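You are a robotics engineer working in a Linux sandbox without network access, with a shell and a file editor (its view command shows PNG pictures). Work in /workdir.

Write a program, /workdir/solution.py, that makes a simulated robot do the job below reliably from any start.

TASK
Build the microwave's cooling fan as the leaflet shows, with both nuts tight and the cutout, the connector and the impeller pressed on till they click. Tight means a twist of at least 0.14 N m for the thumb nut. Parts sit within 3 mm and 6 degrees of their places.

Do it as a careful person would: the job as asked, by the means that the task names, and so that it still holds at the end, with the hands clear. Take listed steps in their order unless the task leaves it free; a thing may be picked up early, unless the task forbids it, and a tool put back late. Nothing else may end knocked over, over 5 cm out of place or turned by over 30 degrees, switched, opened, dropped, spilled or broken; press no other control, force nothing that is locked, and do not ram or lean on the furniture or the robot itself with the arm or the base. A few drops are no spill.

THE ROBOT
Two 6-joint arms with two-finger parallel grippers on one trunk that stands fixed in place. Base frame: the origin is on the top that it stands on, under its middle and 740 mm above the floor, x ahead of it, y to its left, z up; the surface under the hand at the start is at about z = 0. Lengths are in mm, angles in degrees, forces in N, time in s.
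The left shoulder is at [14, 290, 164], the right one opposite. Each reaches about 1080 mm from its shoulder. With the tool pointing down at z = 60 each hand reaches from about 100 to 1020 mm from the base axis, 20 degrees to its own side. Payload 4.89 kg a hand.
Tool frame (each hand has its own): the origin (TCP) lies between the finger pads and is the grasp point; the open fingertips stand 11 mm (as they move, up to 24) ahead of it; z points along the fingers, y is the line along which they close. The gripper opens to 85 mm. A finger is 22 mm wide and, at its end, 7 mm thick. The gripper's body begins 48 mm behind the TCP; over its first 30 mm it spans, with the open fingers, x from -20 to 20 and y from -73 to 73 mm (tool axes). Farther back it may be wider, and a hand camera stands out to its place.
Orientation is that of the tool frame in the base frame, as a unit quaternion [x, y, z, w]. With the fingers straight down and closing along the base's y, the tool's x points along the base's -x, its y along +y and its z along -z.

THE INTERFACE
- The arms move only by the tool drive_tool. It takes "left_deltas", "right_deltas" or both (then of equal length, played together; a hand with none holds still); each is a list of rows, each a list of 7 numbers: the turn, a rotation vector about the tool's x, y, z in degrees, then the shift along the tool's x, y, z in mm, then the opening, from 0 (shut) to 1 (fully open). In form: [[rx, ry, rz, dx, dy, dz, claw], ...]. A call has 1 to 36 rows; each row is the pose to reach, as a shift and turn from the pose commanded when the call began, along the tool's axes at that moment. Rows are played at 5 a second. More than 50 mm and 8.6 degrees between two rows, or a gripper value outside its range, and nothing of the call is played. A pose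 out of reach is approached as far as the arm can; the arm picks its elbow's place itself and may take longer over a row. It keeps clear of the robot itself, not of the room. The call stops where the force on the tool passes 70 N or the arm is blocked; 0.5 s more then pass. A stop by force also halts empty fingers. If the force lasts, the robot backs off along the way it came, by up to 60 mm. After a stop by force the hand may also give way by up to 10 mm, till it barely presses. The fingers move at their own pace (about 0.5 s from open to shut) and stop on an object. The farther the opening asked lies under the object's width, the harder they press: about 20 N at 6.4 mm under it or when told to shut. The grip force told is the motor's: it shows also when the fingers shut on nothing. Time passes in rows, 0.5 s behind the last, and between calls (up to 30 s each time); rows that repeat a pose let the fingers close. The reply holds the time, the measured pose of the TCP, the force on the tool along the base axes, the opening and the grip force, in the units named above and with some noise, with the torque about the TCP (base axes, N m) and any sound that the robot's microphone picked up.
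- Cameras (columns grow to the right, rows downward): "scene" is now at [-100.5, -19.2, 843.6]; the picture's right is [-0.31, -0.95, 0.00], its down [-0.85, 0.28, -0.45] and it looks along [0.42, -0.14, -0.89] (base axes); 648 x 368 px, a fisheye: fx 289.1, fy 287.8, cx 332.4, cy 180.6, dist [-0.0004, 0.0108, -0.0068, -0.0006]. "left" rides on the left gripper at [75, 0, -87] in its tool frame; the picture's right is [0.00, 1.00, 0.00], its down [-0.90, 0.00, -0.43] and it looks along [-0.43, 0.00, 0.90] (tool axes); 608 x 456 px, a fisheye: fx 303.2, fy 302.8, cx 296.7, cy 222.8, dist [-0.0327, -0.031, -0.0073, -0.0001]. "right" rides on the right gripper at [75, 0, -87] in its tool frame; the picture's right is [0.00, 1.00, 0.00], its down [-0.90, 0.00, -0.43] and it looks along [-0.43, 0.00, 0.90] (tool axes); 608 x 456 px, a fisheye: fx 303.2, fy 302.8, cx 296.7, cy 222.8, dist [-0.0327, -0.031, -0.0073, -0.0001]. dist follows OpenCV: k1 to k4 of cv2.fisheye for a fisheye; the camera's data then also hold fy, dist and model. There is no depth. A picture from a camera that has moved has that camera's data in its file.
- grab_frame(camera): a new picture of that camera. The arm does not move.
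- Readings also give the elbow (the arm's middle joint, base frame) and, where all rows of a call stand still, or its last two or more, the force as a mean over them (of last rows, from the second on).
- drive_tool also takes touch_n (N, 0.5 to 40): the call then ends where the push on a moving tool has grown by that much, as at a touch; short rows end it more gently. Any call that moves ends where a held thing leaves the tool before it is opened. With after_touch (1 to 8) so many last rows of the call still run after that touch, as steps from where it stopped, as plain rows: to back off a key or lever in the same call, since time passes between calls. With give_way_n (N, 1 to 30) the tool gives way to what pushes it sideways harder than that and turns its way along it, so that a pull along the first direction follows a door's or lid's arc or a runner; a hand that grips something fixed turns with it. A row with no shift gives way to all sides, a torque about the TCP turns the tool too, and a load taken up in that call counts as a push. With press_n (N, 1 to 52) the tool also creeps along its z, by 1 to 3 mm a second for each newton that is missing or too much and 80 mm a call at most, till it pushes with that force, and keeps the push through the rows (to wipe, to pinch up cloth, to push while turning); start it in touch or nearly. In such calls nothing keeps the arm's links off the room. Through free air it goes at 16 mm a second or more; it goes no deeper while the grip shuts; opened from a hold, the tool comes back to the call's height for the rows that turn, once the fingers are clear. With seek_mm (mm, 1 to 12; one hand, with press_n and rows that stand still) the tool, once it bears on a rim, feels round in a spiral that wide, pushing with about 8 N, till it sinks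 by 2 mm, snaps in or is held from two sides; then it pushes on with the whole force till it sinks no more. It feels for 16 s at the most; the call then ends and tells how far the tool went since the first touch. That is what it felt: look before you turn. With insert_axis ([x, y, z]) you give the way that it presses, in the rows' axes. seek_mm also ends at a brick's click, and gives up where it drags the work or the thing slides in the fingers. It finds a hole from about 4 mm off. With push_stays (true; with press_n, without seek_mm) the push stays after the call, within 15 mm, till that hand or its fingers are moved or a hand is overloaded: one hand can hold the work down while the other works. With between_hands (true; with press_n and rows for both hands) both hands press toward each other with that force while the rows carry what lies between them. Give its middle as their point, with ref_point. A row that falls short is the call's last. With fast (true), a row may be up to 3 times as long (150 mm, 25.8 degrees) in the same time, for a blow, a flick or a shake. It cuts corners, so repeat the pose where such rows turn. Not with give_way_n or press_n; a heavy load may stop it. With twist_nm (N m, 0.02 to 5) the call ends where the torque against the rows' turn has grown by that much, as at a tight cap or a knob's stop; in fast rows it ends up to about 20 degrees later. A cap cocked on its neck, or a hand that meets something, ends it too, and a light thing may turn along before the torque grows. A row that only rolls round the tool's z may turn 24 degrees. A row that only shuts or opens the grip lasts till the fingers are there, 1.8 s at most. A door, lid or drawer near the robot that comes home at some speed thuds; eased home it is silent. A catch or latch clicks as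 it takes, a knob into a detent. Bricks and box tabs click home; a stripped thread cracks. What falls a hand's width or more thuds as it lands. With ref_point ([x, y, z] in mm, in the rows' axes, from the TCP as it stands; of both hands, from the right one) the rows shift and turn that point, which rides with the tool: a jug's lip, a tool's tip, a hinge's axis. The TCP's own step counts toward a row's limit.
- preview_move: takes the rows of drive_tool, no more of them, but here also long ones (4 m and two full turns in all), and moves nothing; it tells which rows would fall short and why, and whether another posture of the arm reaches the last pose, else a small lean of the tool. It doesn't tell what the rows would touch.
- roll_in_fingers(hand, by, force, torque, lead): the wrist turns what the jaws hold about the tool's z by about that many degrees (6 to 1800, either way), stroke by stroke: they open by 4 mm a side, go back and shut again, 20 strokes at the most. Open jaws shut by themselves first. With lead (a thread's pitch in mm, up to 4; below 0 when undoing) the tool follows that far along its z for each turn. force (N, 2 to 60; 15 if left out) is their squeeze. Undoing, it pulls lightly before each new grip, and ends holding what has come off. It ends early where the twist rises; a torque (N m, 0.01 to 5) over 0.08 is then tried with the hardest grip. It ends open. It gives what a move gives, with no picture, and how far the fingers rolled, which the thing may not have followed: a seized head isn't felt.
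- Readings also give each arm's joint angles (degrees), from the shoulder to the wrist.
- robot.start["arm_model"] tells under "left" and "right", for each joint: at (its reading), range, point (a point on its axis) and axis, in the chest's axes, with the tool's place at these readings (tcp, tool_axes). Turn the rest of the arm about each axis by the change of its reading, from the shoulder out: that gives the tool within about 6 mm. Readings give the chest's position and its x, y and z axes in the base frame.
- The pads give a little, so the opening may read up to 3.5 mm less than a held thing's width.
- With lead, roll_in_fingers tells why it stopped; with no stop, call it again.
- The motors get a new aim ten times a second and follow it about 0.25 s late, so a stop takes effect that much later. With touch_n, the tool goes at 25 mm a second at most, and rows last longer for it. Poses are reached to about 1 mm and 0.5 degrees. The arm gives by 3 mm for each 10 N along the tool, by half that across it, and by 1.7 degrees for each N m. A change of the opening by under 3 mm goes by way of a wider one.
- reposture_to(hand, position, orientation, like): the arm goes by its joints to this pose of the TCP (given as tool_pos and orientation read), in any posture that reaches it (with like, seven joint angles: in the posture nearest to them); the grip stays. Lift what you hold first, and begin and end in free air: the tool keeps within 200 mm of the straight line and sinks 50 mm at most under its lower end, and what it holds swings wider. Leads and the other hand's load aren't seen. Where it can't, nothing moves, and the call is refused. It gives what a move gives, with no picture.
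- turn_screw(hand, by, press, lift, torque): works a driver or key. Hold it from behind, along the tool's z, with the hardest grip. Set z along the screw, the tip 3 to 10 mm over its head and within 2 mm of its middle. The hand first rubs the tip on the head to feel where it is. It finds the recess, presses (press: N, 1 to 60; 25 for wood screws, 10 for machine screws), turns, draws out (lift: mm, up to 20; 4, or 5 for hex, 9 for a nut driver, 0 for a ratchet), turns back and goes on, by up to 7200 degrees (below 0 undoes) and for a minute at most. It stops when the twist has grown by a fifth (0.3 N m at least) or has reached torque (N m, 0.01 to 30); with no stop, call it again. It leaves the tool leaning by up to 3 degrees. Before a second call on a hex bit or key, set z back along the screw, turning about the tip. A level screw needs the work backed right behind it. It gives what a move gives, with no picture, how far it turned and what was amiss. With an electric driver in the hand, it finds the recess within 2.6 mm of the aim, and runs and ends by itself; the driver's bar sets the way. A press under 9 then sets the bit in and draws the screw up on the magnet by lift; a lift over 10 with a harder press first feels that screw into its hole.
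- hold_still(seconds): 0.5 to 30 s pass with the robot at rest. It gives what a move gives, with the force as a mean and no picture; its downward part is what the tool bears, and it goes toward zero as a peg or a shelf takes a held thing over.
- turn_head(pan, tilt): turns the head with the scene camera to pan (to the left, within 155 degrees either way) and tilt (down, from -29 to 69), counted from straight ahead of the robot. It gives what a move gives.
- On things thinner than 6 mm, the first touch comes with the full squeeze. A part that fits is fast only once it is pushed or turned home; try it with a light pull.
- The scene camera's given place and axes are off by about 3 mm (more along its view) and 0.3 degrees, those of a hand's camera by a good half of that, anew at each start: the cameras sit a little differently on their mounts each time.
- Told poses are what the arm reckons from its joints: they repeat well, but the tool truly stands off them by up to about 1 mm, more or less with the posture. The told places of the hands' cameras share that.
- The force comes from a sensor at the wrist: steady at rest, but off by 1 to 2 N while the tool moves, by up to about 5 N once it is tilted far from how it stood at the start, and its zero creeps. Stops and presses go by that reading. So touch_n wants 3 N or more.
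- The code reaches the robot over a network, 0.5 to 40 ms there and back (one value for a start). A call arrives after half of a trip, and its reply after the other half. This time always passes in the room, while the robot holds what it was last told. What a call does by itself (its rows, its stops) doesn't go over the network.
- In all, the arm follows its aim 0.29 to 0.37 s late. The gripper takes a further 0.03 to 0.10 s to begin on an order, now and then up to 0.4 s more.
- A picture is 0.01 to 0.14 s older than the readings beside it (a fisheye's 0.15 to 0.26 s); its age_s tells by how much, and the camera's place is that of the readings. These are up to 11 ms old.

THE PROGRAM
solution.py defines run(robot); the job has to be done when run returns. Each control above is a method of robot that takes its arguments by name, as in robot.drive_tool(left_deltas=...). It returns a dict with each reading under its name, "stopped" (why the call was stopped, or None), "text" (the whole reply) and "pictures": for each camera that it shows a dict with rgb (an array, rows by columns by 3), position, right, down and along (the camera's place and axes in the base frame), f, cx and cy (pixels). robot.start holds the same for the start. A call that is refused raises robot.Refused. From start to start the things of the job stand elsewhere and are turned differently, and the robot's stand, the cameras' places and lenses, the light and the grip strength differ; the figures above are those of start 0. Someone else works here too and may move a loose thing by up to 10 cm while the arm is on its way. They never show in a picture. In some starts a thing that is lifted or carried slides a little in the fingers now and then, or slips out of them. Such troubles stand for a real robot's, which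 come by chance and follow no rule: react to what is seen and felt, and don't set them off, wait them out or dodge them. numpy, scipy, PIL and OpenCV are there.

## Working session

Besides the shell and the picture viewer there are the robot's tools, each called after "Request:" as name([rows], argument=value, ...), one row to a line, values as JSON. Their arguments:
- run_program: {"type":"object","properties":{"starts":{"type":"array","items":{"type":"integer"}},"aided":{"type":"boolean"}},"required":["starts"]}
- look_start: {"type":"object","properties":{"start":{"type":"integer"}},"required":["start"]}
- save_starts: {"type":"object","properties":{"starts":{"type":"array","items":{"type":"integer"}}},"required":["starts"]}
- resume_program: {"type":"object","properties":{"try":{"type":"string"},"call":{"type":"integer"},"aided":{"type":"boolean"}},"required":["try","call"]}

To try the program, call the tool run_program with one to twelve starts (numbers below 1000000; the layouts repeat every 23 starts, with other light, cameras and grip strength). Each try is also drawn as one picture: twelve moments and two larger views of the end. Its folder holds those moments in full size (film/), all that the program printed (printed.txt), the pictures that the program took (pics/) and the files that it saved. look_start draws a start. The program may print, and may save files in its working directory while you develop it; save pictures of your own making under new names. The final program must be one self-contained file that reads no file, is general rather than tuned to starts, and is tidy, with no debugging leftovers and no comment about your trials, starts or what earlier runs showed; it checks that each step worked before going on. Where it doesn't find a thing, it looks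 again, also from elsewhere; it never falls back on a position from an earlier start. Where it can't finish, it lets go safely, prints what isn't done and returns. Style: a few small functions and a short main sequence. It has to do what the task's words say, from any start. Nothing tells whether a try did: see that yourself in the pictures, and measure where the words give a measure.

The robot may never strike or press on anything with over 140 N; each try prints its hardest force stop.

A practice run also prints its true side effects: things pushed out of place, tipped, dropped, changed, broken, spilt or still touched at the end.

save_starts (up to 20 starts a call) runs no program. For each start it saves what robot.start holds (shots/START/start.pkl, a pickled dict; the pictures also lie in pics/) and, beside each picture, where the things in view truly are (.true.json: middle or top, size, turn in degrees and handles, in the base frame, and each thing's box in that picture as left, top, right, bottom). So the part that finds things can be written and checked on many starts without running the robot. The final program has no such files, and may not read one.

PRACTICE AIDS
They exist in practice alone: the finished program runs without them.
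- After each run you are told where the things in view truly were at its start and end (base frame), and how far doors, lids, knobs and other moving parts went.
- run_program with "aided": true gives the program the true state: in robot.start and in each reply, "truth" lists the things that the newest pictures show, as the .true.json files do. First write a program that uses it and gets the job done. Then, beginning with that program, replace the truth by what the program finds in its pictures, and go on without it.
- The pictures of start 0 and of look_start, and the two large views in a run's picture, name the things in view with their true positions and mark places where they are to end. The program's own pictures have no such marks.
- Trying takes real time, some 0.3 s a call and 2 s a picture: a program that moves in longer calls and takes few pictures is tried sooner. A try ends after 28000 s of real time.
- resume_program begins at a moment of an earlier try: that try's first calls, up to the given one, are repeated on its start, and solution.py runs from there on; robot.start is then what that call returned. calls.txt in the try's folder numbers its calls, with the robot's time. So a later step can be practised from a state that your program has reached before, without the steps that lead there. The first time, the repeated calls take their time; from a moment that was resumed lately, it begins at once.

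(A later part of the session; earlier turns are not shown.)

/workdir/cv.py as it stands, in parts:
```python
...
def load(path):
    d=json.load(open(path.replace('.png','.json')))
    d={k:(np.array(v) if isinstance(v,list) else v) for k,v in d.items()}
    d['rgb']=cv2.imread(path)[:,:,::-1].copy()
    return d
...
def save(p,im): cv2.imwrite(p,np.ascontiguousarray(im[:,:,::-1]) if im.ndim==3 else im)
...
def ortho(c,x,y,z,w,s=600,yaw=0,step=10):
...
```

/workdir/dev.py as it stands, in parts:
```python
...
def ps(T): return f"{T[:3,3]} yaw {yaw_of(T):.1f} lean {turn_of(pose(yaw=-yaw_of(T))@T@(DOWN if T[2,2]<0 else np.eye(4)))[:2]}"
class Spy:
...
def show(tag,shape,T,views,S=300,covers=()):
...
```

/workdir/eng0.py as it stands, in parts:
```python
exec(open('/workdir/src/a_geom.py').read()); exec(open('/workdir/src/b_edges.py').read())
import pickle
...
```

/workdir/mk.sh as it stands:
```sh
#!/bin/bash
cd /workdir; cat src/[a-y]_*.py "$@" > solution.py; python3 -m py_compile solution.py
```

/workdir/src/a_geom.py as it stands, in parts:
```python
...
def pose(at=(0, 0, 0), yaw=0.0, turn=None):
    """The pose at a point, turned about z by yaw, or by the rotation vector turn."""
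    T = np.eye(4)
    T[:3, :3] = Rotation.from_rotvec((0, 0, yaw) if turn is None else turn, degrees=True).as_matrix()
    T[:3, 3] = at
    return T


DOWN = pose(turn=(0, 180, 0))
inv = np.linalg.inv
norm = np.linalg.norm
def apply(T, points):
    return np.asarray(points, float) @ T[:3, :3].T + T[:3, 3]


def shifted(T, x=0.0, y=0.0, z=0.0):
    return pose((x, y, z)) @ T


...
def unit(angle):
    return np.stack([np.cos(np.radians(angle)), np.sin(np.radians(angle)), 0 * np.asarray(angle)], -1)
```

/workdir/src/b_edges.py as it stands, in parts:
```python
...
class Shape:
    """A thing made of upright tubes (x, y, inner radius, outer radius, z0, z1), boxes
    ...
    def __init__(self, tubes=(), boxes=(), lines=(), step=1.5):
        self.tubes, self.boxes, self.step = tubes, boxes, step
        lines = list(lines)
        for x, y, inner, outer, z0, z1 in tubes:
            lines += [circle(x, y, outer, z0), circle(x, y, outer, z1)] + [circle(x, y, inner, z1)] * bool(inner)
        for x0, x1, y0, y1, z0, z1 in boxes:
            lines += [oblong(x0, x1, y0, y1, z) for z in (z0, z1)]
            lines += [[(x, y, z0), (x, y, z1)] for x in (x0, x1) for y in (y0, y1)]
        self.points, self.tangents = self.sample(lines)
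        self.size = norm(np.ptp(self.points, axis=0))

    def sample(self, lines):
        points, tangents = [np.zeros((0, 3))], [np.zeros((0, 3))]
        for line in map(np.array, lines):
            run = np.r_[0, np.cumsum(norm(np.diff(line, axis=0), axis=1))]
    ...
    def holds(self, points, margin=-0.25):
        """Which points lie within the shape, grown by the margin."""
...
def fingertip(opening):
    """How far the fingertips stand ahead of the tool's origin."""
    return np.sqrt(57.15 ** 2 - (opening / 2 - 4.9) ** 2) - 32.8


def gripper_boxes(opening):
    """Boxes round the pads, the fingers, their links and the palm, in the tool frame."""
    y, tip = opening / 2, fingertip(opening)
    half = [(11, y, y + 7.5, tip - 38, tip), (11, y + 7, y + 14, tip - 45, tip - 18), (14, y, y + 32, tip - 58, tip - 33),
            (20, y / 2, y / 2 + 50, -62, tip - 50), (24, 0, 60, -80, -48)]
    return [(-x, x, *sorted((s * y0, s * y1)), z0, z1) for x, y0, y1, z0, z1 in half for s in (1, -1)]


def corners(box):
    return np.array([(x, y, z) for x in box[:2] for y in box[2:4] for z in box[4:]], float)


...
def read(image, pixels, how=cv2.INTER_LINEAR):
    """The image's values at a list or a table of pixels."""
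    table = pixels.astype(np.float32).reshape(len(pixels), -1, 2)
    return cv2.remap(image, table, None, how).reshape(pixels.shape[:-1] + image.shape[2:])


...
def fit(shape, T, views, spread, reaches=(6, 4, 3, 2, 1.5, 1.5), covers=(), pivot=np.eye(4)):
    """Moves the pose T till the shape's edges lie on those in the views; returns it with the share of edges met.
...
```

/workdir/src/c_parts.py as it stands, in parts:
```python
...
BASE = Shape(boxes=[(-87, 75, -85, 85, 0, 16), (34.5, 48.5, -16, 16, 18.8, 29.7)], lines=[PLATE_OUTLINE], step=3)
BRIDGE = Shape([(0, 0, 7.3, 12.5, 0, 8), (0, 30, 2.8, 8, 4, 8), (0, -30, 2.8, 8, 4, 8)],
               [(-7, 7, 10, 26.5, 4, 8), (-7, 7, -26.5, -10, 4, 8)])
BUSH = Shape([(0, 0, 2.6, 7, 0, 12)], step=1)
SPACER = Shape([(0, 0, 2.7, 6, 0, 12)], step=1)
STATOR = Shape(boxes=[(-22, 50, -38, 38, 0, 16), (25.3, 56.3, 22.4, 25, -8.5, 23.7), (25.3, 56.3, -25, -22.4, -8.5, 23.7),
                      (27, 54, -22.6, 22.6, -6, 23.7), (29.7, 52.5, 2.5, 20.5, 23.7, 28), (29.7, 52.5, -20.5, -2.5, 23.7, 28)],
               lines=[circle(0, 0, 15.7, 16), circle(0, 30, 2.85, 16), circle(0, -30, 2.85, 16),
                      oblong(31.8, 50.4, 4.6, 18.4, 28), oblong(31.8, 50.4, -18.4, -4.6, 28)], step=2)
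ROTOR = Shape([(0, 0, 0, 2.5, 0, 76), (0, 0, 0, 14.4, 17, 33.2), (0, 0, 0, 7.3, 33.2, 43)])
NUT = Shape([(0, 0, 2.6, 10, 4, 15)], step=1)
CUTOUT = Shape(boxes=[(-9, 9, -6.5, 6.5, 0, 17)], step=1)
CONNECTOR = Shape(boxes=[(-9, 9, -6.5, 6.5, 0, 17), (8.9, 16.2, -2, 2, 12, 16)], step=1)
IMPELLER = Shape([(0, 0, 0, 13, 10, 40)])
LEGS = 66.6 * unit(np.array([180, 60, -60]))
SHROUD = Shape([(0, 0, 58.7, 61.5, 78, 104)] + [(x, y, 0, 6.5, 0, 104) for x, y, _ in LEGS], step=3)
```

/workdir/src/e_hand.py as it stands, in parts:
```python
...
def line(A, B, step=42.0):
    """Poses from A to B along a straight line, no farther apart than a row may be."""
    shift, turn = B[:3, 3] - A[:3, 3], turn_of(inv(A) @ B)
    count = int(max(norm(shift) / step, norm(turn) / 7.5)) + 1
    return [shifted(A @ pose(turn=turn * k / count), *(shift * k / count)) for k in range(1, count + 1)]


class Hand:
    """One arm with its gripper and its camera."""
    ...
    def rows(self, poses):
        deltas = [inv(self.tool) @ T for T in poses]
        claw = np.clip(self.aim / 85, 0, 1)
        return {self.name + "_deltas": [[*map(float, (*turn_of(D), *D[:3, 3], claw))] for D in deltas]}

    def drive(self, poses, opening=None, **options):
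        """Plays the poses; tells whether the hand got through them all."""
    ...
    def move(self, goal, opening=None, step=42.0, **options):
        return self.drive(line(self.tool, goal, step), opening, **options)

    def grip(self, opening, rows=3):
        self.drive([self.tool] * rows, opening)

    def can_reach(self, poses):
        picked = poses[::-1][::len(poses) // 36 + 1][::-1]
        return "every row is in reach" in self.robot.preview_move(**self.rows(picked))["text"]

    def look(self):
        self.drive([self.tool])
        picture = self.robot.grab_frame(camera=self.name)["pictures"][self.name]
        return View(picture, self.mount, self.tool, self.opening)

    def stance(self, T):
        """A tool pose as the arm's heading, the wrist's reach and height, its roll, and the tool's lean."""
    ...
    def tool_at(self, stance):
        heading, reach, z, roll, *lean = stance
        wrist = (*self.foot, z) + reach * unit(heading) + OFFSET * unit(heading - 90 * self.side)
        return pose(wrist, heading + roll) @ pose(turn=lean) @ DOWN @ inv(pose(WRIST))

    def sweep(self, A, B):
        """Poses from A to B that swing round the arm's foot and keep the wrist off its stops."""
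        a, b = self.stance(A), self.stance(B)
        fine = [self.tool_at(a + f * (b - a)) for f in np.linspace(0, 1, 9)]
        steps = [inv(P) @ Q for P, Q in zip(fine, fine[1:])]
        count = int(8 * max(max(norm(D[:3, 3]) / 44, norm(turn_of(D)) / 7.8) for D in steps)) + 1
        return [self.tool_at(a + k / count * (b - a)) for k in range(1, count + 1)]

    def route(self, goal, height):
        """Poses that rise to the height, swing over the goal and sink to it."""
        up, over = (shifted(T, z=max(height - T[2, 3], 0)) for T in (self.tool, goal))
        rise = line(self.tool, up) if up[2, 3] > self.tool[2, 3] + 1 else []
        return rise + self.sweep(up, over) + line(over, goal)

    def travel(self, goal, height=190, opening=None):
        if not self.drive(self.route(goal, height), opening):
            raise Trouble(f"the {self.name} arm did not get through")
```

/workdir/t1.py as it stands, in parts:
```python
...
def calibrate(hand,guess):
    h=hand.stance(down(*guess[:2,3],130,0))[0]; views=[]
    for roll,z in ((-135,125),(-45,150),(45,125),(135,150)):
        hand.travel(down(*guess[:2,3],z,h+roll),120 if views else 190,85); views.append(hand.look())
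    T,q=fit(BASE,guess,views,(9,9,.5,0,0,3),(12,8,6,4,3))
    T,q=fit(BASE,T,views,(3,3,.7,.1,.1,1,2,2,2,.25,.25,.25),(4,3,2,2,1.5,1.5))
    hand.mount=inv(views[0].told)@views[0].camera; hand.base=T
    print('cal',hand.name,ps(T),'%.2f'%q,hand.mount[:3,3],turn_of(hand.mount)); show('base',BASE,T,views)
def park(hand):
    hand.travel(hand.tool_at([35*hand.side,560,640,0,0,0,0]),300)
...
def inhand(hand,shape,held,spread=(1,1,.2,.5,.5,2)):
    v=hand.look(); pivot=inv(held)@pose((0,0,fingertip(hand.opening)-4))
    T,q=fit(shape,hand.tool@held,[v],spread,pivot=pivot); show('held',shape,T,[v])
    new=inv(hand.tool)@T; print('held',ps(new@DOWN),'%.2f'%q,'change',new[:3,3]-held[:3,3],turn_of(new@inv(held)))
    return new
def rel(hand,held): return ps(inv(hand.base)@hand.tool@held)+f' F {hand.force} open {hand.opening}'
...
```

View /workdir/start0/pics/000_scene.png

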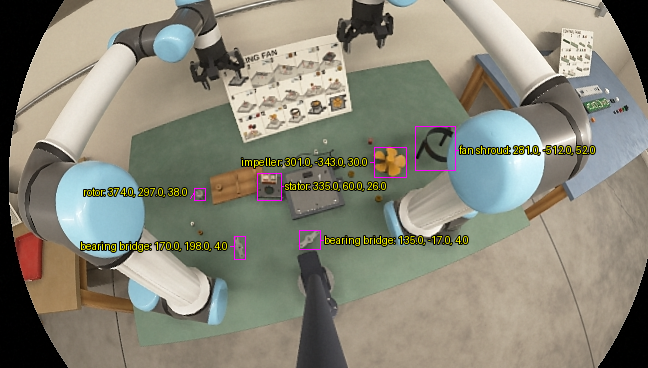

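```bash
cd /workdir; cat > tab2.py <<'EOF'
import json,sys
def things(s):
    th={}
    for c in ['scene','left','right']:
        d=json.load(open(f'/workdir/shots/{s}/pics/000_{c}.true.json'))
        for t in d['things']:
            th[(t['name'],tuple(t['centre']))]=t
    return list(th.values())
AB={'stator':'ST','rotor':'RO','bearing bridge':'br','bronze bush':'bu','nylon spacer':'sp','fan shroud':'SH','thumb nut':'nu','thermal cutout':'cu','motor connector':'co','impeller':'IM'}
if __name__=='__main__':
  for s in (map(int,sys.argv[1:]) if sys.argv[1:] else range(23)):
    o=[]
    for t in sorted(things(s),key=lambda t:t['name']):
        c=t['centre']; a=AB.get(t['name'],t['name'])
        o.append(f"{a}({c[0]:.0f},{c[1]:.0f}"+(f",z{t['foot_top_z'][0]:.0f}" if t['foot_top_z'][0]>1 else '')+(f",t{t['tilt']}" if t['tilt'] else '')+')')
    print(s,len(o),' '.join(o))
EOF
python3 tab2.py; head -30 runs/008_start3/printed.txt
```

```text
0 16 br(135,-17) br(170,198) bu(250,320) bu(188,252) SH(281,-512) IM(301,-343,z10) co(408,-42) sp(423,-122) sp(454,-164) sp(287,343) sp(401,-3) RO(374,297) ST(335,60,t18) cu(408,-317) nu(193,-261) nu(303,-208)
1 16 br(235,229) br(119,298) bu(409,-21) bu(209,288) SH(254,-596) IM(227,-438,z10) co(329,-354) sp(260,319) sp(391,315) sp(471,174) sp(154,-214) RO(152,27) ST(186,142,t10) cu(271,-284) nu(156,-262) nu(441,-84)
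2 16 br(115,38) br(88,302) bu(497,459) bu(269,257) SH(245,-224,t78) IM(423,70,t19) co(373,-124) sp(465,138) sp(156,-42) sp(235,293) sp(297,309) RO(356,330) ST(295,414,t10) cu(410,-174) nu(254,-103) nu(114,145)
3 16 br(113,284) br(182,244) bu(534,268) SH(190,-587) IM(441,-449) leaflet(609,-116) co(415,-162) motor rest(392,102) sp(146,5) sp(406,-20) sp(207,63) sp(406,237) RO(419,119,z10) ST(306,209,t2) cu(139,-302) nu(273,-269)
cal left [ 294.84 -120.36    0.94] yaw -0.2 lean [ 0.03 -0.03] 0.75 [ 0.83 -0.63 -0.4 ] [-0.09  0.15  0.07]
seen [207.24  63.17   0.55] yaw -90.0 lean [0. 0.] 0.84
grip 11.2 28.6 [-0.2  0.2  0. ] [ 0.53 -0.1  27.35] yaw -0.2 lean [ 0.08 -0.08]
held [ 0.76  0.33 27.37] yaw -0.1 lean [ 0.09 -0.08] 0.53 change [0.23 0.43 0.01] [ 0.01 -0.    0.02]
0 0 [ 0.21  0.2  84.68] [-0.2  30.19 70.88] yaw -89.9 lean [-0.05 -0.03] F [0.  0.2 0.7] open 11.2
0.5 0 [ 0.77 -0.26 85.18] [ 0.36 30.33 71.18] yaw -89.9 lean [-0.13  0.05] F [0.  0.7 0.4] open 11.2
   [38] stopped in row 4 (left hand): touch
1 0 [ 0.87 -0.36 84.68] [ 0.73 29.8  81.28] yaw -89.9 lean [-0.21 -0.03] F [-0.7  0.3  0.6] open 11.2
   [42] stopped in row 5 (left hand): touch
1.5 0 [ 0.56  0.02 84.88] [ 0.26 30.12 80.88] yaw -89.9 lean [ 0.28 -0.19] F [-0.6  0.3  0.4] open 11.2
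   [46] stopped in row 4 (left hand): touch
2 0 [ 2.43  0.1  85.17] [ 2.43 30.1  82.17] yaw -89.9 lean [-0.21 -0.03] F [-0.1 -0.3 -0.1] open 11.2
-0.5 0 [-0.04  0.22 84.88] [ 0.05 30.21 70.38] yaw -89.9 lean [ 0.28 -0.19] F [-0.1 -0.2  0.3] open 11.2
-1 0 [-1.32  0.13 85.58] [-0.83 30.33 71.58] yaw -90.4 lean [-0.13  0.05] F [ 0.   0.  -0.2] open 11.2
   [58] stopped in row 5 (left hand): touch
-1.5 0 [-1.43 -0.17 84.88] [-0.73 29.73 81.08] yaw -89.9 lean [-0.13  0.05] F [0.6 0.3 0.7] open 11.2
   [62] stopped in row 6 (left hand): touch
-2 0 [-1.87  0.35 84.98] [-0.87 30.55 80.28] yaw -90.2 lean [ 0.19 -0.11] F [ 0.7  0.4 -0.9] open 11.2
0 0.5 [-0.05 -0.04 85.48] [ 0.04 30.15 71.58] yaw -89.7 lean [ 0.03 -0.11] F [-0.7  0.1  0.7] open 11.2
0 1 [ 0.13  0.08 85.17] [ 0.22 30.17 70.97] yaw -90.0 lean [ 0.19 -0.27] F [-0.7 -0.1 -0.3] open 11.2
0 1.5 [-0.1   1.73 85.58] [ 0.29 31.03 71.28] yaw -90.1 lean [0.36 0.05] F [-0.5 -0.3 -0.4] open 11.2
   [78] stopped in row 5 (left hand): touch
0 -0.5 [ 0.54 -0.1  84.78] [ 0.34 29.79 80.88] yaw -89.5 lean [0.03 0.38] F [-0.8  0.   0.2] open 11.2
   [82] stopped in row 5 (left hand): touch
0 -1 [-0.2  -0.94 84.67] [-0.44 29.29 81.28] yaw -90.0 lean [-0.37 -0.03] F [-0.4  0.6  0.3] open 11.2
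   [86] stopped in row 4 (left hand): touch
0 -1.5 [-0.45 -1.21 85.18] [ 0.15 29.49 80.98] yaw -90.0 lean [0.03 0.38] F [-0.7  0.7  0.2] open 11.2
   [90] stopped in row 5 (left hand): touch
0 -2 [-0.5  -2.26 85.17] [-0.71 27.64 82.08] yaw -90.1 lean [ 0.11 -0.35] F [-0.2  0.6  0.9] open 11.2
held [ 0.63  0.89 27.37] yaw -0.1 lean [ 0.1  -0.07] 0.59 change [-0.12  0.55  0.  ] [0.   0.01 0.03]Traceback (most recent call last):
  File "/workdir/tab2.py", line 15, in <module>
    o.append(f"{a}({c[0]:.0f},{c[1]:.0f}"+(f",z{t['foot_top_z'][0]:.0f}" if t['foot_top_z'][0]>1 else '')+(f",t{t['tilt']}" if t['tilt'] else '')+')')
                                                                            ~^^^^^^^^^^^^^^
KeyError: 'foot_top_z'
```

```bash
cd /workdir; sed -i "s/t\['foot_top_z'\]\[0\]>1/t.get('foot_top_z',[0])[0]>1/; s/if t\['tilt'\] else/if t.get('tilt') else/" tab2.py; python3 tab2.py; cat runs/008_start3/calls.txt | head -12; ls runs/008_start3/fits
```

```text
0 16 br(135,-17) br(170,198) bu(250,320) bu(188,252) SH(281,-512) IM(301,-343,z10) co(408,-42) sp(423,-122) sp(454,-164) sp(287,343) sp(401,-3) RO(374,297) ST(335,60,t18) cu(408,-317) nu(193,-261) nu(303,-208)
1 16 br(235,229) br(119,298) bu(409,-21) bu(209,288) SH(254,-596) IM(227,-438,z10) co(329,-354) sp(260,319) sp(391,315) sp(471,174) sp(154,-214) RO(152,27) ST(186,142,t10) cu(271,-284) nu(156,-262) nu(441,-84)
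2 16 br(115,38) br(88,302) bu(497,459) bu(269,257) SH(245,-224,t78) IM(423,70,t19) co(373,-124) sp(465,138) sp(156,-42) sp(235,293) sp(297,309) RO(356,330) ST(295,414,t10) cu(410,-174) nu(254,-103) nu(114,145)
3 16 br(113,284) br(182,244) bu(534,268) SH(190,-587) IM(441,-449) leaflet(609,-116) co(415,-162) motor rest(392,102) sp(146,5) sp(406,-20) sp(207,63) sp(406,237) RO(419,119,z10) ST(306,209,t2) cu(139,-302) nu(273,-269)
4 15 br(271,182) br(165,351) SH(445,-591) IM(409,-72,t8) leaflet(635,-228) co(373,-323) motor lead(393,-255) motor rest(388,115) sp(175,-23) sp(334,252) RO(172,172) ST(269,111,t10) cu(243,-254) nu(59,-171) nu(197,-286)
5 16 br(256,63) bu(465,238) bu(187,38) SH(416,-567) IM(423,-398) leaflet(630,-121) co(373,-323) sp(146,221) sp(225,207) sp(84,-76) sp(118,163) RO(246,313) ST(177,-76,t9) cu(130,-313) nu(100,-190) nu(267,-408)
6 16 br(467,154) br(190,195) bu(269,410) bu(401,155) SH(421,-326) IM(96,-215) co(373,-123) sp(238,267) sp(356,454) sp(307,424) sp(324,522) RO(166,269) ST(466,298,t15) cu(322,-68) nu(130,93) nu(217,-69)
7 16 br(225,103) br(239,223) bu(180,292) bu(170,29) SH(309,-559) IM(449,-405) co(221,-204) sp(144,-54) sp(182,431) sp(287,242) sp(565,140) RO(404,293) ST(233,398,t10) cu(340,-253) nu(263,-278) nu(133,-159)
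8 16 br(166,64) br(104,198) bu(266,368) bu(161,19) SH(230,-515) IM(421,-26,t1) leaflet(640,-51) co(351,-248) motor lead(409,-221) sp(177,-59) sp(244,213) sp(274,199) sp(504,80) RO(333,260,z10) ST(169,151,t10) cu(410,-405)
9 14 br(195,-234) br(161,-26) bu(418,-124) bu(329,339) SH(302,-550) IM(241,-310,t19) leaflet(573,-234) co(411,-301) motor lead(433,-227) motor rest(388,115) sp(359,273) sp(384,-8) RO(235,114) ST(130,195,t10)
10 16 br(146,15) br(476,81) bu(244,100) bu(212,147) SH(280,-482) IM(441,-260) co(446,-11) sp(402,13) sp(148,87) sp(499,169) sp(440,379) RO(233,354,t90) ST(347,118,t14) cu(437,-63) nu(155,-225) nu(250,-186)
11 15 br(42,211) br(133,24) bu(222,319) SH(195,-549) IM(391,-99,t17) leaflet(638,-173) co(282,-248) motor lead(323,-258) motor rest(388,115) sp(307,14) sp(409,-86) sp(259,95) peg stand(325,-395) RO(241,242) ST(176,-31,t8)
12 16 br(77,-166) br(138,45) bu(182,156) bu(237,-101) SH(130,-670) IM(372,-516) leaflet(585,-112) co(373,-424) sp(412,-244) sp(191,-332) sp(432,-159) RO(288,84) ST(333,222,t10) cu(192,-427) nu(155,-226) nu(409,-286)
13 16 br(423,-144) br(237,277) bu(231,-103) bu(311,253) SH(340,-701) IM(427,-481) co(384,-372) sp(170,-274) sp(471,-99) sp(87,-210) sp(88,204) RO(289,-81) ST(247,131,t10) cu(175,-323) nu(145,-222) nu(292,-356)
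14 16 br(92,83) br(105,253) bu(301,569) bu(251,537) SH(243,-426) IM(172,-44) leaflet(599,-43) co(454,132) sp(455,33) sp(317,213) sp(283,489) RO(234,443) ST(506,421,t9) cu(411,-189) nu(404,172) nu(251,-159)
15 16 br(429,-187) br(197,229) bu(289,30) bu(151,164) SH(161,-673) IM(429,-596) co(463,-136) sp(502,-51) sp(127,21) sp(269,-39) sp(74,67) RO(275,118) ST(194,-98,t1) cu(411,-285) nu(187,-39) nu(234,-386)
16 16 br(228,46) br(89,43) bu(415,-13) bu(165,215) SH(204,-591) IM(404,-389) co(178,-267) sp(178,-70) sp(432,-174) sp(151,-140) sp(244,258) RO(153,247) ST(325,1,z10) cu(171,-397) nu(119,-87) nu(133,-295)
17 16 br(104,-34) br(371,352) bu(515,169) bu(138,320) SH(207,-588) IM(326,-419,z10) leaflet(597,-140) co(439,-92) sp(452,269) sp(266,6) sp(191,-14) RO(180,34) ST(352,148,t13) cu(421,-54) nu(156,-160) nu(240,-290)
18 16 br(147,285) br(288,284) bu(481,181) bu(146,159) SH(229,-642) IM(321,-378,z10) co(395,-35) sp(517,274) sp(120,-102) sp(480,231) sp(302,69) RO(335,278) ST(182,78,t10) cu(316,-264) nu(427,-322) nu(143,-276)
19 16 br(250,42) br(165,59) bu(140,-121) bu(197,306) SH(248,-594) IM(391,-381) leaflet(632,-165) co(457,-179) sp(265,-260) sp(499,-4) sp(191,183) sp(218,348) RO(168,345) ST(287,269,t10) cu(192,-441) nu(271,-308)
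20 16 br(299,40) br(237,282) bu(473,105) bu(133,-11) SH(322,-556) IM(190,-130,t17) leaflet(645,3) co(256,-366) sp(480,-86) sp(383,-170,t1) sp(138,90) RO(209,163) ST(416,-142,t13) cu(176,-434) nu(214,43) nu(157,-276)
21 16 br(410,-51) br(201,457) bu(103,91) bu(275,412) SH(363,-441) IM(396,-268,t11) co(384,-171) sp(408,41) sp(121,171) sp(139,95) sp(223,114) RO(261,343) ST(348,286,z10,t3) cu(240,-236) nu(209,165) nu(89,-113)
22 16 br(507,130) br(429,-116) bu(238,200) bu(164,237) SH(134,-595) IM(382,-509) co(373,-323) sp(170,335) sp(330,269) sp(295,46) sp(446,-28) RO(235,375) ST(220,60,t10) cu(343,-267) nu(398,-317) nu(418,-201)
1 1.9 s drive_tool
2 8.0 s drive_tool
3 8.9 s drive_tool
4 9.0 s grab_frame
5 12.3 s drive_tool
6 13.2 s drive_tool
7 13.3 s grab_frame
8 16.6 s drive_tool
9 17.5 s drive_tool
10 17.5 s grab_frame
11 20.8 s drive_tool
12 21.8 s drive_tool
001_base.png
002_seen.png
003_held.png
004_held.png
005_held.png
006_held.png
```

```bash
cd /workdir; cat > t2.py <<'EOF'
def run(robot):
    robot=Spy(robot); L,R=Hand(robot,'left'),Hand(robot,'right')
    L.travel(L.tool_at([35,560,640,0,0,0,0]),300)
    R.travel(R.tool_at([10,420,500,0,0,0,0]),300)
    import time
    for rho in (105,130,160,190,220):
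        for lean in (15,30,45,60):
          for cam in (0,180):
            if cam and lean>30: continue
            s=''
            for az in (-90,-60,-40,-20,0,20,40,60,90):
                d=45
                P=np.r_[R.foot,3]+rho*unit(d)
                # body leans toward direction d+az ; camera on upper side when cam==0
                G=pose(P,d+az)@pose(turn=(0,lean,0))@pose(yaw=cam)@DOWN@pose((0,0,-24))
                ps_=R.sweep(R.tool,shifted(G@pose((0,0,-80)),z=60))+line(shifted(G@pose((0,0,-80)),z=60),G)
                picked=ps_[::-1][::len(ps_)//36+1][::-1]
                t=robot.preview_move(**R.rows(picked))['text']
                s+=' ok ' if 'every row is in reach' in t else ' bd ' if "robot's body" in t else ' oa ' if 'other arm' in t else ' ?? '
                if s.endswith('?? ') or (rho==105 and az==0): print('     ',rho,lean,az,R.stance(G),t[:300].replace('\n',' '))
            print(rho,lean,cam,s)
EOF
./mk.sh dev.py t2.py
```

```text
(no output)
```

Request:
run_program(starts=[3])

```text
start 3: the program ran to its end; ended at 17 s after 272 calls; force stops 0; side effects: none; picture: runs/009_start3/film.png
truly, at the start (base frame, mm): stator middle [306.0, 209.0, 19.0], turned 137.0 degrees; rotor middle [419.0, 119.0, 48.0], turned 169.0 degrees; bearing bridge middle [113.0, 284.0, 4.0], turned 85.0 degrees; bearing bridge middle [182.0, 244.0, 4.0], turned 127.0 degrees; bronze bush middle [534.0, 268.0, 6.0], turned -70.0 degrees; nylon spacer middle [146.0, 5.0, 6.0], turned -89.0 degrees; nylon spacer middle [406.0, -20.0, 6.0], turned 9.0 degrees; nylon spacer middle [207.0, 63.0, 6.0], turned -19.0 degrees; nylon spacer middle [406.0, 237.0, 6.0], turned -143.0 degrees; fan shroud middle [190.0, -587.0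, 52.0], turned 83.0 degrees; thumb nut middle [273.0, -269.0, 8.0], turned 63.0 degrees; thermal cutout middle [139.0, -302.0, 9.0], turned -1.0 degrees; motor connector middle [415.0, -162.0, 9.0], turned -102.0 degrees; impeller middle [441.0, -449.0, 20.0], turned 10.0 degrees; motor rest middle [392.0, 102.0, 13.0], turned -88.0 degrees; leaflet middle [609.0, -116.0, 133.0], turned -90.0 degrees
truly, at the end (base frame, mm): stator middle [306.0, 209.0, 19.0], turned 137.0 degrees; rotor middle [419.0, 119.0, 48.0], turned 169.0 degrees; bearing bridge middle [113.0, 284.0, 4.0], turned 85.0 degrees; bronze bush middle [77.0, 47.0, 6.0], turned -138.0 degrees; bearing bridge middle [182.0, 244.0, 4.0], turned 127.0 degrees; bronze bush middle [534.0, 268.0, 6.0], turned -70.0 degrees; nylon spacer middle [146.0, 5.0, 6.0], turned -89.0 degrees; nylon spacer middle [406.0, -20.0, 6.0], turned 9.0 degrees; nylon spacer middle [207.0, 63.0, 6.0], turned -19.0 degrees; nylon spacer middle [406.0, 237.0, 6.0], turned -143.0 degrees; fan shroud middle [190.0, -587.0, 52.0], turned 83.0 degrees; thumb nut middle [273.0, -269.0, 8.0], turned 63.0 degrees; thermal cutout middle [139.0, -302.0, 9.0], turned -1.0 degrees; motor connector middle [415.0, -162.0, 9.0], turned -102.0 degrees; impeller middle [441.0, -449.0, 20.0], turned 10.0 degrees; leaflet middle [609.0, -116.0, 133.0], turned -90.0 degrees
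ok  ok  bd  bd 
130 15 0  bd  bd  bd  bd  bd  bd  bd  bd  bd 
130 15 180  bd  bd  bd  bd  bd  bd  bd  bd  bd 
130 30 0  bd  bd  bd  ok  ok  ok  ok  bd  bd 
130 30 180  bd  bd  bd  ok  ok  ok  ok  bd  bd 
130 45 0  bd  bd  ok  ok  ok  ok  ok  bd  bd 
130 60 0  bd  ok  ok  ok  ok  ok  ok  ok  bd 
160 15 0  bd  bd  bd  bd  bd  bd  bd  bd  bd 
      160 15 -60 [-13.01 153.58 259.94 178.01   0.   -15.     0.  ] right hand would fall short: row 20, 21, 22, 23, 24 (row 20: joint 6 at its end (1 is at the shoulder); short by 7.0 mm and 3.0 degrees; no clear posture reaches the last pose from here; it does with the tool turned by [-13.0, -8.0, 3.0] degrees about the base axes)
160 15 180  bd  ??  bd  bd  bd  bd  bd  bd  bd 
160 30 0  bd  bd  ok  ok  ok  ok  ok  bd  bd 
      160 30 -60 [-13.6  216.33 233.36 178.6    0.   -30.     0.  ] right hand would fall short: row 21, 22, 23, 24, 25 (row 21: joint 6 at its end (1 is at the shoulder); short by 12.0 mm and 4.0 degrees; another posture of the arm reaches the last pose)
160 30 180  bd  ??  bd  ok  ok  ok  ok  bd  bd 
160 45 0  bd  ok  ok  ok  ok  ok  ok  ok  bd 
160 60 0  bd  ok  ok  ok  ok  ok  ok  ok  ok 
190 15 0  bd  bd  bd  ok  ok  ok  ok  bd  bd 
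190 15 180  bd  ok  bd  ok  ok  ok  ok  bd  bd 
190 30 0  bd  ok  ok  ok  ok  ok  ok  ok  bd 
      190 30 -40 [   2.68  273.38  233.36 -177.68    0.    -30.     -0.  ] right hand would fall short: row 25, 26, 27, 28, 29 (row 25: joint 6 at its end (1 is at the shoulder); short by 1.0 mm and 8.0 degrees; another posture of the arm reaches the last pose)
190 30 180  bd  ok  ??  ok  ok  ok  ok  ok  bd 
190 45 0  bd  ok  ok  ok  ok  ok  ok  ok  bd 
190 60 0  ok  ok  ok  ok  ok  ok  ok  ok  bd 
220 15 0  bd  ok  ok  ok  ok  ok  ok  ok  bd 
      220 15 -40 [  6.94 242.02 259.94 178.06   0.   -15.    -0.  ] right hand would fall short: row 23, 24, 25, 26, 27 (row 23: joint 6 at its end (1 is at the shoulder); short by 6.0 mm and 3.0 degrees; another posture of the arm reaches the last pose)
220 15 180  bd  ok  ??  ok  ok  ok  ok  ok  bd 
220 30 0  ok  ok  ok  ok  ok  ok  ok  ok  bd 
      220 30 -40 [  6.53 305.2  233.36 178.47   0.   -30.    -0.  ] right hand would fall short: row 23, 24, 25, 26, 27 (row 23: joint 6 at its end (1 is at the shoulder); short by 10.0 mm and 4.0 degrees; another posture of the arm reaches the last pose)
220 30 180  ok  ok  ??  ok  ok  ok  ok  ok  bd 
220 45 0  ok  ok  ok  ok  ok  ok  ok  ok  ok 
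220 60 0  ok  ok  ok  ok  ok  ok  ok  ok  bd
```

```bash
cd /workdir; head -16 runs/009_start3/printed.txt | cut -c1-330
```

```text
      105 15 0 [ -5.06 111.6  259.94  50.06   0.    15.    -0.  ] right hand would fall short: row 8, 9, 10, 11, 12 (row 8: the arm would meet the robot's body; short by 36.0 mm and 4.0 degrees; no clear posture reaches the last pose from here; it does with the tool turned by [-30.0, 0.0, 5.0] degrees about the base axes)
105 15 0  bd  bd  bd  bd  bd  bd  bd  bd  bd 
      105 15 0 [  -5.06  111.6   259.94 -129.94    0.    -15.     -0.  ] right hand would fall short: row 18, 19, 20, 21, 22, 23 (row 18: the arm would meet the robot's body; short by 18.0 mm and 6.0 degrees; no clear posture reaches the last pose from here; it does with the tool turned by [-20.0, -21.0, 8.0] degrees about the b
105 15 180  bd  bd  bd  bd  bd  bd  bd  bd  bd 
      105 30 0 [ 10.94 197.17 233.36  34.06   0.    30.     0.  ] right hand would fall short: row 12 (row 12: the arm would meet the robot's body; short by 24.0 mm and 0.0 degrees; no clear posture reaches the last pose from here; it does with the tool turned by [-14.0, 1.0, 5.0] degrees about the base axes)
105 30 0  bd  bd  bd  bd  bd  bd  bd  bd  bd 
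      105 30 0 [  10.94  197.17  233.36 -145.94    0.    -30.     -0.  ] every row is in reach
105 30 180  bd  bd  bd  ok  ok  bd  bd  bd  bd 
      105 45 0 [ 17.95 261.02 191.09  27.05   0.    45.     0.  ] every row is in reach
105 45 0  bd  bd  bd  ok  ok  ok  bd  bd  bd 
      105 60 0 [ 21.58 307.73 136.    23.42  -0.    60.    -0.  ] every row is in reach
105 60 0  bd  bd  ok  ok  ok  ok  ok  bd  bd 
130 15 0  bd  bd  bd  bd  bd  bd  bd  bd  bd 
130 15 180  bd  bd  bd  bd  bd  bd  bd  bd  bd 
130 30 0  bd  bd  bd  ok  ok  ok  ok  bd  bd 
130 30 180  bd  bd  bd  ok  ok  ok  ok  bd  bd 
```

```bash
cd /workdir
ls runs/008_start3/film; python3 -c "
import pickle,numpy as np
d=pickle.load(open('shots/3/start.pkl','rb'))
np.set_printoptions(precision=1,suppress=True)
for k,v in d['arm_model']['right'].items(): print(k,np.array(v))
print(d['right_tool_pos'],d['chest position'],d.keys())
"
```

```text
00_0s.png
01_13s.png
02_26s.png
03_39s.png
04_49s.png
05_60s.png
06_76s.png
07_88s.png
08_98s.png
09_109s.png
10_127s.png
11_141s.png
at [-17.5   9.6   0.   80.7  90.2  89.9 -17.4]
range [[-170.  170.]
 [ -95.  112.]
 [   0.    0.]
 [   2.  164.]
 [ -66.  273.]
 [-170.  170.]
 [-175.  175.]]
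point [[  60.  -420.     0. ]
 [ 101.4 -288.4    0. ]
 [ 101.4 -288.4    0. ]
 [ 129.4 -434.5  419.1]
 [ 503.4 -552.1  417.5]
 [ 541.5 -431.   417.5]
 [ 636.9 -460.9  317.5]]
axis [[ 0.   0.   1. ]
 [ 0.3  1.   0. ]
 [ 0.   0.   0. ]
 [ 0.3  1.   0. ]
 [-0.3 -1.   0. ]
 [-1.   0.3  0. ]
 [ 0.   0.  -1. ]]
slides [False False False False False False False]
tcp [ 636.9 -460.8  175.5]
tool_axes [[-1.  0. -0.]
 [ 0.  1.  0.]
 [ 0.  0. -1.]]
[636.9, -461.0, 339.4] [-0.1, 0.3, 164.1] dict_keys(['stopped', 'text', 'time', 'left_tool_pos', 'left_orientation', 'left_wrist_force', 'left_ft_torque', 'left_opening', 'left_grasp_force', 'left_joint angles', 'left_elbow', 'right_tool_pos', 'right_orientation', 'right_wrist_force', 'right_ft_torque', 'right_opening', 'right_grasp_force', 'right_joint angles', 'right_elbow', 'chest position', 'chest axes', 'head pan, tilt', 'pictures', 'arm_model'])
```

View /workdir/runs/008_start3/film.png

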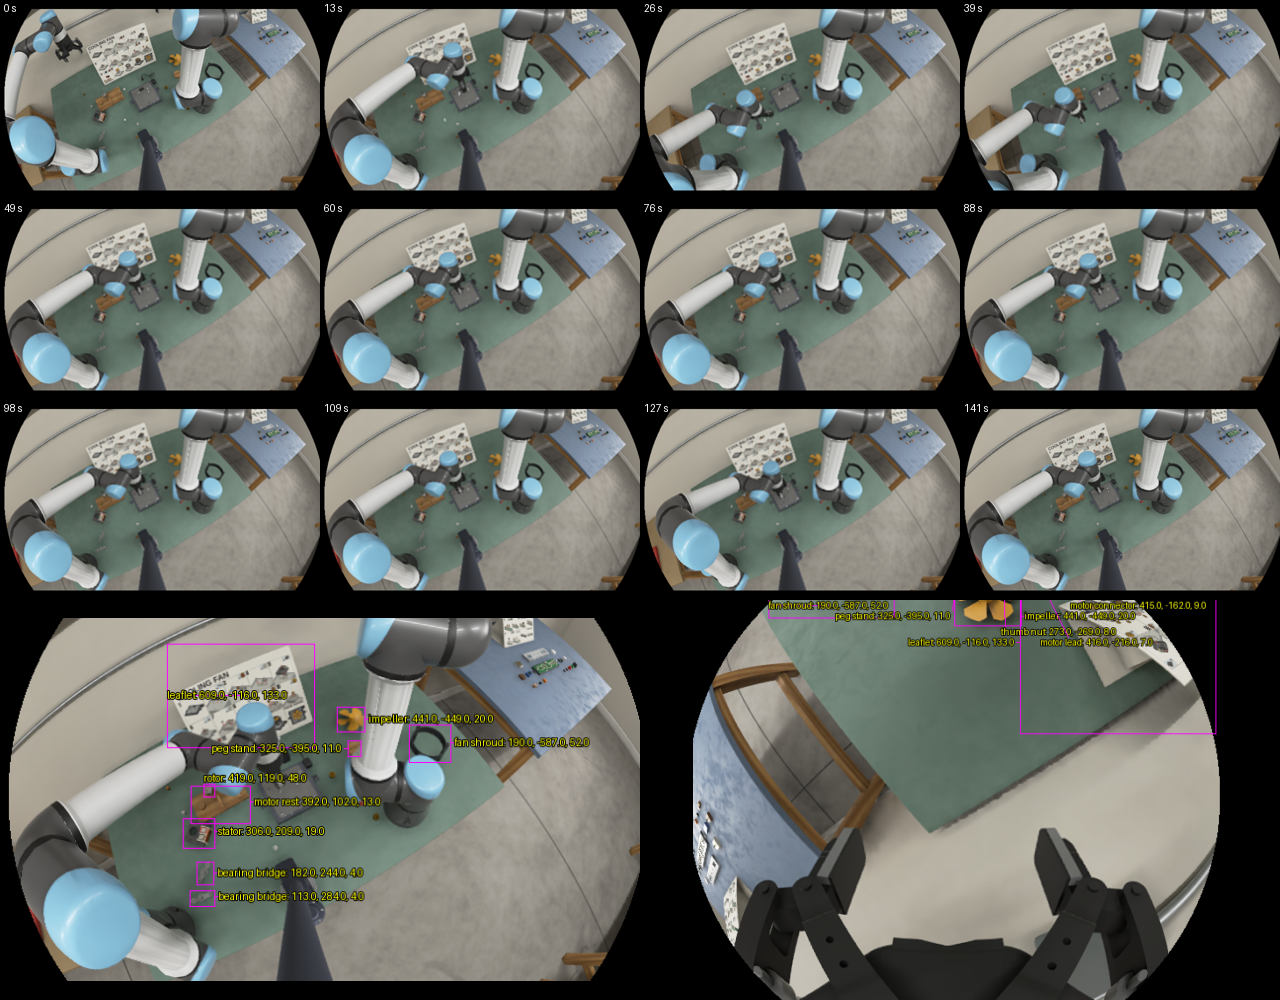

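```bash
cd /workdir; python3 - <<'EOF'
import re
s=open('src/b_edges.py').read()
s=s.replace('''        self.size = norm(np.ptp(self.points, axis=0))
''','''        self.size = norm(np.ptp(self.points, axis=0))
        self.low, self.high = self.points.min(0), self.points.max(0)
        grid = np.mgrid[tuple(slice(a + 0.1, b, 3) for a, b in zip(self.low, self.high))].reshape(3, -1).T
        self.cloud = np.vstack([self.points, grid[self.holds(grid, 0) & ~self.holds(grid, -3)]])
''')
open('src/b_edges.py','w').write(s)
EOF
cat >> src/c_parts.py <<'EOF'
class Kind:
    """A sort of part. It looks the same after a turn by period (0 if it is round). Each of its grips is the point
    that the fingertips reach down to, the tool's yaw, the width between the pads and a cost."""

    def __init__(self, name, shape, period, grips):
        self.name, self.shape, self.period, self.grips = name, shape, period, grips
        self.spins = [pose(yaw=yaw) for yaw in range(0, 360, period or 15)]


bridge = Kind("bearing bridge", BRIDGE, 180, [((0, 0, 1.5), 90 + off, 25, abs(off) / 5) for off in (0, 15, -15, 30, -30)])
bush = Kind("bronze bush", BUSH, 0, [((0, 0, 6), 0, 14, 0)])
spacer = Kind("nylon spacer", SPACER, 0, [((0, 0, 3), 0, 12, 0)])
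stator = Kind("stator", STATOR, 360, [((18, 0, 3), yaw, 76, 0) for yaw in (0, 180)])
rotor = Kind("rotor", ROTOR, 0, [((0, 0, 35.5), 0, 14.6, 0)])
nut = Kind("thumb nut", NUT, 0, [((0, 0, 6), 0, 20, 0)])
connector = Kind("motor connector", CONNECTOR, 360, [((0, 0, 8), yaw, 13, 0) for yaw in (0, 180)])
cutout = Kind("thermal cutout", CUTOUT, 180, [((0, 0, 8), 90, 18, 0), ((0, 0, 8), 0, 13, 5)])
impeller = Kind("impeller", IMPELLER, 0, [((0, 0, 32), 0, 26, 0)])
shroud = Kind("fan shroud", SHROUD, 120, [((60.1, 0, 94), yaw, 3, 0) for yaw in (90, -90)])


class Part:
    def __init__(self, kind, T):
        self.kind, self.T = kind, T


EOF
cat > src/f_plan.py <<'EOF'
# ---------------------------------------------------------------- choosing a grasp

BODY = [(-42, 42, -42, 42, -190, -80), (40, 100, -28, 28, -120, -66), (-60, 60, -60, 60, -305, -180)]


def clearance(tools, opening, cloud):
    """The least distance between the hand, at any of these poses, and the points of the cloud or the table."""
    boxes = np.array(gripper_boxes(opening) + BODY)
    least = 30.0
    for tool in tools:
        local = apply(inv(tool), cloud)
        local = local[(abs(local[:, :2]).max(1) < 120) & (local[:, 2] < 45), None]
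        gaps = norm(np.maximum(boxes[:, ::2] - local, local - boxes[:, 1::2]).clip(0), axis=2)
        lowest = min(apply(tool, corners(box))[:, 2].min() + 5 * (box[0] == -11) for box in boxes)
        least = min(least, gaps.min(initial=least), lowest)
    return least


def grasp(point, yaw, width, lean):
    """The tool's pose in the part's frame. A leaning finger takes the part with its lower corner."""
    aside = 7 * np.clip(lean / 30, -1, 1)
    lift = (11 - abs(aside)) * abs(np.sin(np.radians(lean)))
    return (shifted(pose(point, yaw), z=lift) @ pose(turn=(0, lean, 0)) @ pose((-aside, 0, 0))
            @ DOWN @ pose((0, 0, -fingertip(width))))


def rated(hand, tools, opening, cloud):
    """Those of the tool poses that have room, each with a cost, the best first."""
    good = []
    for tool in tools:
        _, reach, _, roll, *lean = hand.stance(tool)
        if 200 < reach < 800 and abs(roll) < 160 and norm(lean) < 62:
            room = clearance([shifted(tool, z=up) for up in (0, 8, 20, 40, 70)], opening, cloud)
            if room > 0.8:
                good.append((30 / room + abs(roll) / 100 + norm(lean) / 5 + max(reach - 450, 0) / 50, tool))
    return sorted(good, key=lambda pair: pair[0])


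def plans(hands, part, seat, cloud):
    """Ways to take the part and to set it on its seat, the best first: cost, hand, width, both tool poses."""
    found = []
    for hand in hands:
        for point, yaw, width, cost in part.kind.grips:
            for lean in (0, 15, -15, 30, -30, 45):
                hold = grasp(point, yaw, width, lean)
                picks = rated(hand, [part.T @ spin @ hold for spin in part.kind.spins], min(width + 12, 85), cloud)
                puts = rated(hand, [seat(hand) @ spin @ hold for spin in part.kind.spins], min(width + 6, 85), cloud) if picks else []
                found += [(cost + a + b, hand, width, pick, put, hold) for a, pick in picks[:4] for b, put in puts[:1]]
    return sorted(found, key=lambda plan: plan[0])


EOF
cat > t3.py <<'EOF'
import time
KINDS={k.name:k for k in (bridge,bush,spacer,stator,rotor,nut,connector,cutout,impeller,shroud)}
def from_truth(t):
    k=KINDS[t['name']]; c=np.array(t['centre']); yaw=t['yaw']+90
    T=pose(c,yaw)
    if k is stator: T=T@pose(turn=(0,-t['tilt'],0))
    mid=(k.shape.low+k.shape.high)/2
    if k is impeller: mid[2]=20
    if k is nut: mid[2]=7.5
    if k is connector: mid[0]=0
    return Part(k,T@pose(-mid))
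STEPS=[(bridge,(0,0,19),63),(bush,(0,0,20),7),(spacer,(0,30,27),55),(spacer,(0,-30,27),55),(stator,(0,0,39),43),(rotor,(0,0,21),18),
 (spacer,(0,30,55),27),(spacer,(0,-30,55),27),(bridge,(0,0,63),36),(bush,(0,0,64),35),(nut,(0,30,71),11),(nut,(0,-30,71),11),
 (connector,(41,-11.5,62),6),(cutout,(41,11.5,62),6),(impeller,(0,0,78),20),(shroud,(0,0,19),14)]
def truth_rel(robot,hand,near=100):
    o=[]
    for t in robot.truth:
        p=apply(inv(hand.base),t['centre'])
        if norm(p[:2])<near and 'yaw' in t: o.append(f"{t['name'].split()[-1]}{p.round(0).astype(int).tolist()}y{t['yaw']:.0f}t{t.get('tilt')}z{t.get('foot_top_z')}")
    return ' '.join(o)
def fetch(robot,hands,parts,placed,kind,at):
    base=next(h.base for h in hands)
    cands=[]
    t0=time.time()
    for part in [p for p in parts if p.kind is kind]:
        cloud=np.vstack([apply(p.T,p.kind.shape.cloud) for p in parts if p is not part]+[apply(base@T,s.cloud) for s,T in placed])
        cands+=[(*pl,part) for pl in plans(hands,part,lambda h:h.base@pose(at),cloud)]
    cands.sort(key=lambda p:p[0]); print('plans',len(cands),time.time()-t0)
    for cost,hand,width,pick,put,hold,part in cands:
        for h in hands:
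            if h is not hand and h.tool[2,3]<390: park(h)
        if hand.can_reach(hand.route(pick,190)): break
    print('plan',kind.name,'%.1f'%cost,hand.name,ps(pick),'|',ps(put))
    parts.remove(part); shape=kind.shape
    T=pick@inv(hold); views=[]
    hand.travel(shifted(pick,z=110)@pose(yaw=40*np.sign(hand.stance(pick)[3])),190,85); views.append(hand.look())
    hand.move(shifted(pick,z=shape.high[2]-pick[2,3]+T[2,3]+45)); views.append(hand.look())
    spread=(4,4,1,0,0,0) if not kind.period else (4,4,2,3,3,3) if kind is stator else (4,4,1,0,0,5)
    T,q=fit(shape,T,views,spread,(10,6,4,3,2,1.5,1.5)); print('seen',ps(T),'%.2f'%q); show('seen',shape,T,views)
    G=T@hold
    hand.move(G@pose((0,0,-15)) if kind is stator else shifted(G,z=max(15,shape.high[2]-G[2,3]+T[2,3]+28)),min(85,width+14)); hand.grip(hand.aim,2)
    hand.move(G,step=4,touch_n=6); hand.grip(0,5)
    held=inv(hand.tool)@T; print('grip',hand.opening,hand.reply[hand.name+'_grasp_force'],hand.force,ps(held@DOWN))
    hand.move(shifted(hand.tool,z=50),step=12); print('lifted',hand.opening,hand.force)
    return hand,held,put@inv(hold),width
def run(robot):
    robot=Spy(robot); L,R=hands=Hand(robot,'left'),Hand(robot,'right')
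    import tab2
    if robot.start['time']<.5:
        parts=[from_truth(t) for t in tab2.things(START) if t['name'] in KINDS]
        park(R); calibrate(L,pose(FIX)); park(L); calibrate(R,L.base)
        placed=[(Shape([(0,30,0,2.5,19,82),(0,-30,0,2.5,19,82)]+[(x,y,0,2.5,19,32) for x,y,_ in LEGS],[(-87,75,-85,85,10,18.8),BASE.boxes[1]]),np.eye(4))]; k0=0; n0=0
    else:
        n0=RESUME; k0,parts,placed,st=pickle.load(open(f'/workdir/st/{START}_{n0}.pkl','rb'))
        parts=[Part(KINDS[n],T) for n,T in parts]; placed=[(KINDS[n].shape if n in KINDS else Shape(*n),T) for n,T in placed]
        for h,(m,b) in zip(hands,st): h.mount,h.base=m,b
    for k in range(k0,END):
        os.makedirs('/workdir/st',exist_ok=True)
        nm=lambda s: next((n for n,kk in KINDS.items() if kk.shape is s),(tuple(s.tubes),tuple(s.boxes)))
        pickle.dump((k,[(p.kind.name,p.T) for p in parts],[(nm(s),T) for s,T in placed],[(h.mount,h.base) for h in hands]),open(f'/workdir/st/{START}_{n0+robot.n}.pkl','wb'))
        kind,at,entry=STEPS[k]; print(f'=== step {k} {kind.name} call {n0+robot.n}')
        h,held,seat,width=fetch(robot,hands,parts,placed,kind,at)
        h.travel(shifted(seat,z=entry+12)@inv(held),150+held[2,3]); held=inhand(h,kind.shape,held)
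        for _ in range(2): h.move(shifted(seat,z=entry+4)@inv(held))
        print('over',rel(h,held))
        for tries in range(3):
            h.move(shifted(seat,z=-3)@inv(held),step=3,touch_n=5); print('down',rel(h,held))
            if (inv(seat)@h.tool@held)[2,3]<3 or (kind is nut and (inv(seat)@h.tool@held)[2,3]<9): break
            h.drive([h.tool]*2,press_n=8,seek_mm=4,insert_axis=(-h.tool[2,:3]).tolist()); print('seek',rel(h,held))
            if (inv(seat)@h.tool@held)[2,3]<3: break
        if kind in FINISH: FINISH[kind](robot,h,held,seat)
        h.look(); print('TRUTH',truth_rel(robot,h))
        placed.append((kind.shape,inv(h.base)@h.tool@held))
        h.grip(min(85,width+7),4); h.move(shifted(h.tool,z=25),step=6); h.move(shifted(h.tool,z=max(150-h.tool[2,3],20))); h.grip(85)
        v=h.look(); print('TRUTH',truth_rel(robot,h)); show('put',kind.shape,h.base@placed[-1][1],[v])
FINISH={}
START,FIX,RESUME,END=22,(290,-120,0),0,10
import sys; sys.path.insert(0,'/workdir')
EOF
sed -n '/^def down/,/^def run/p' t1.py | grep -v '^def run' >> dev.py
python3 - <<'EOF'
import sys; sys.path.insert(0,'/workdir')
import cv,cv2
c=cv.load('/workdir/shots/22/pics/000_scene.png')
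cv.save('/workdir/v/a.png',cv.ortho(c,290,-120,18,400,400,step=50))
EOF
./mk.sh dev.py t3.py
```

```text
(no output)
```

View /workdir/v/a.png

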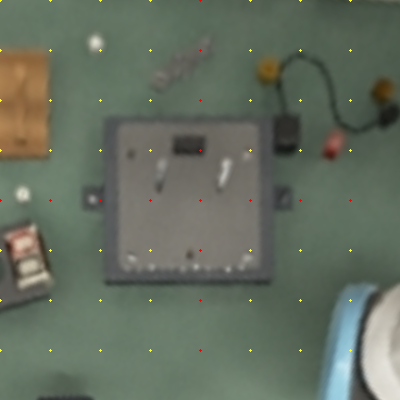

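```bash
cd /workdir; sed -i 's/22,(290,-120,0)/22,(296,-108,0)/' t3.py; ./mk.sh dev.py t3.py
```

```text
(no output)
```

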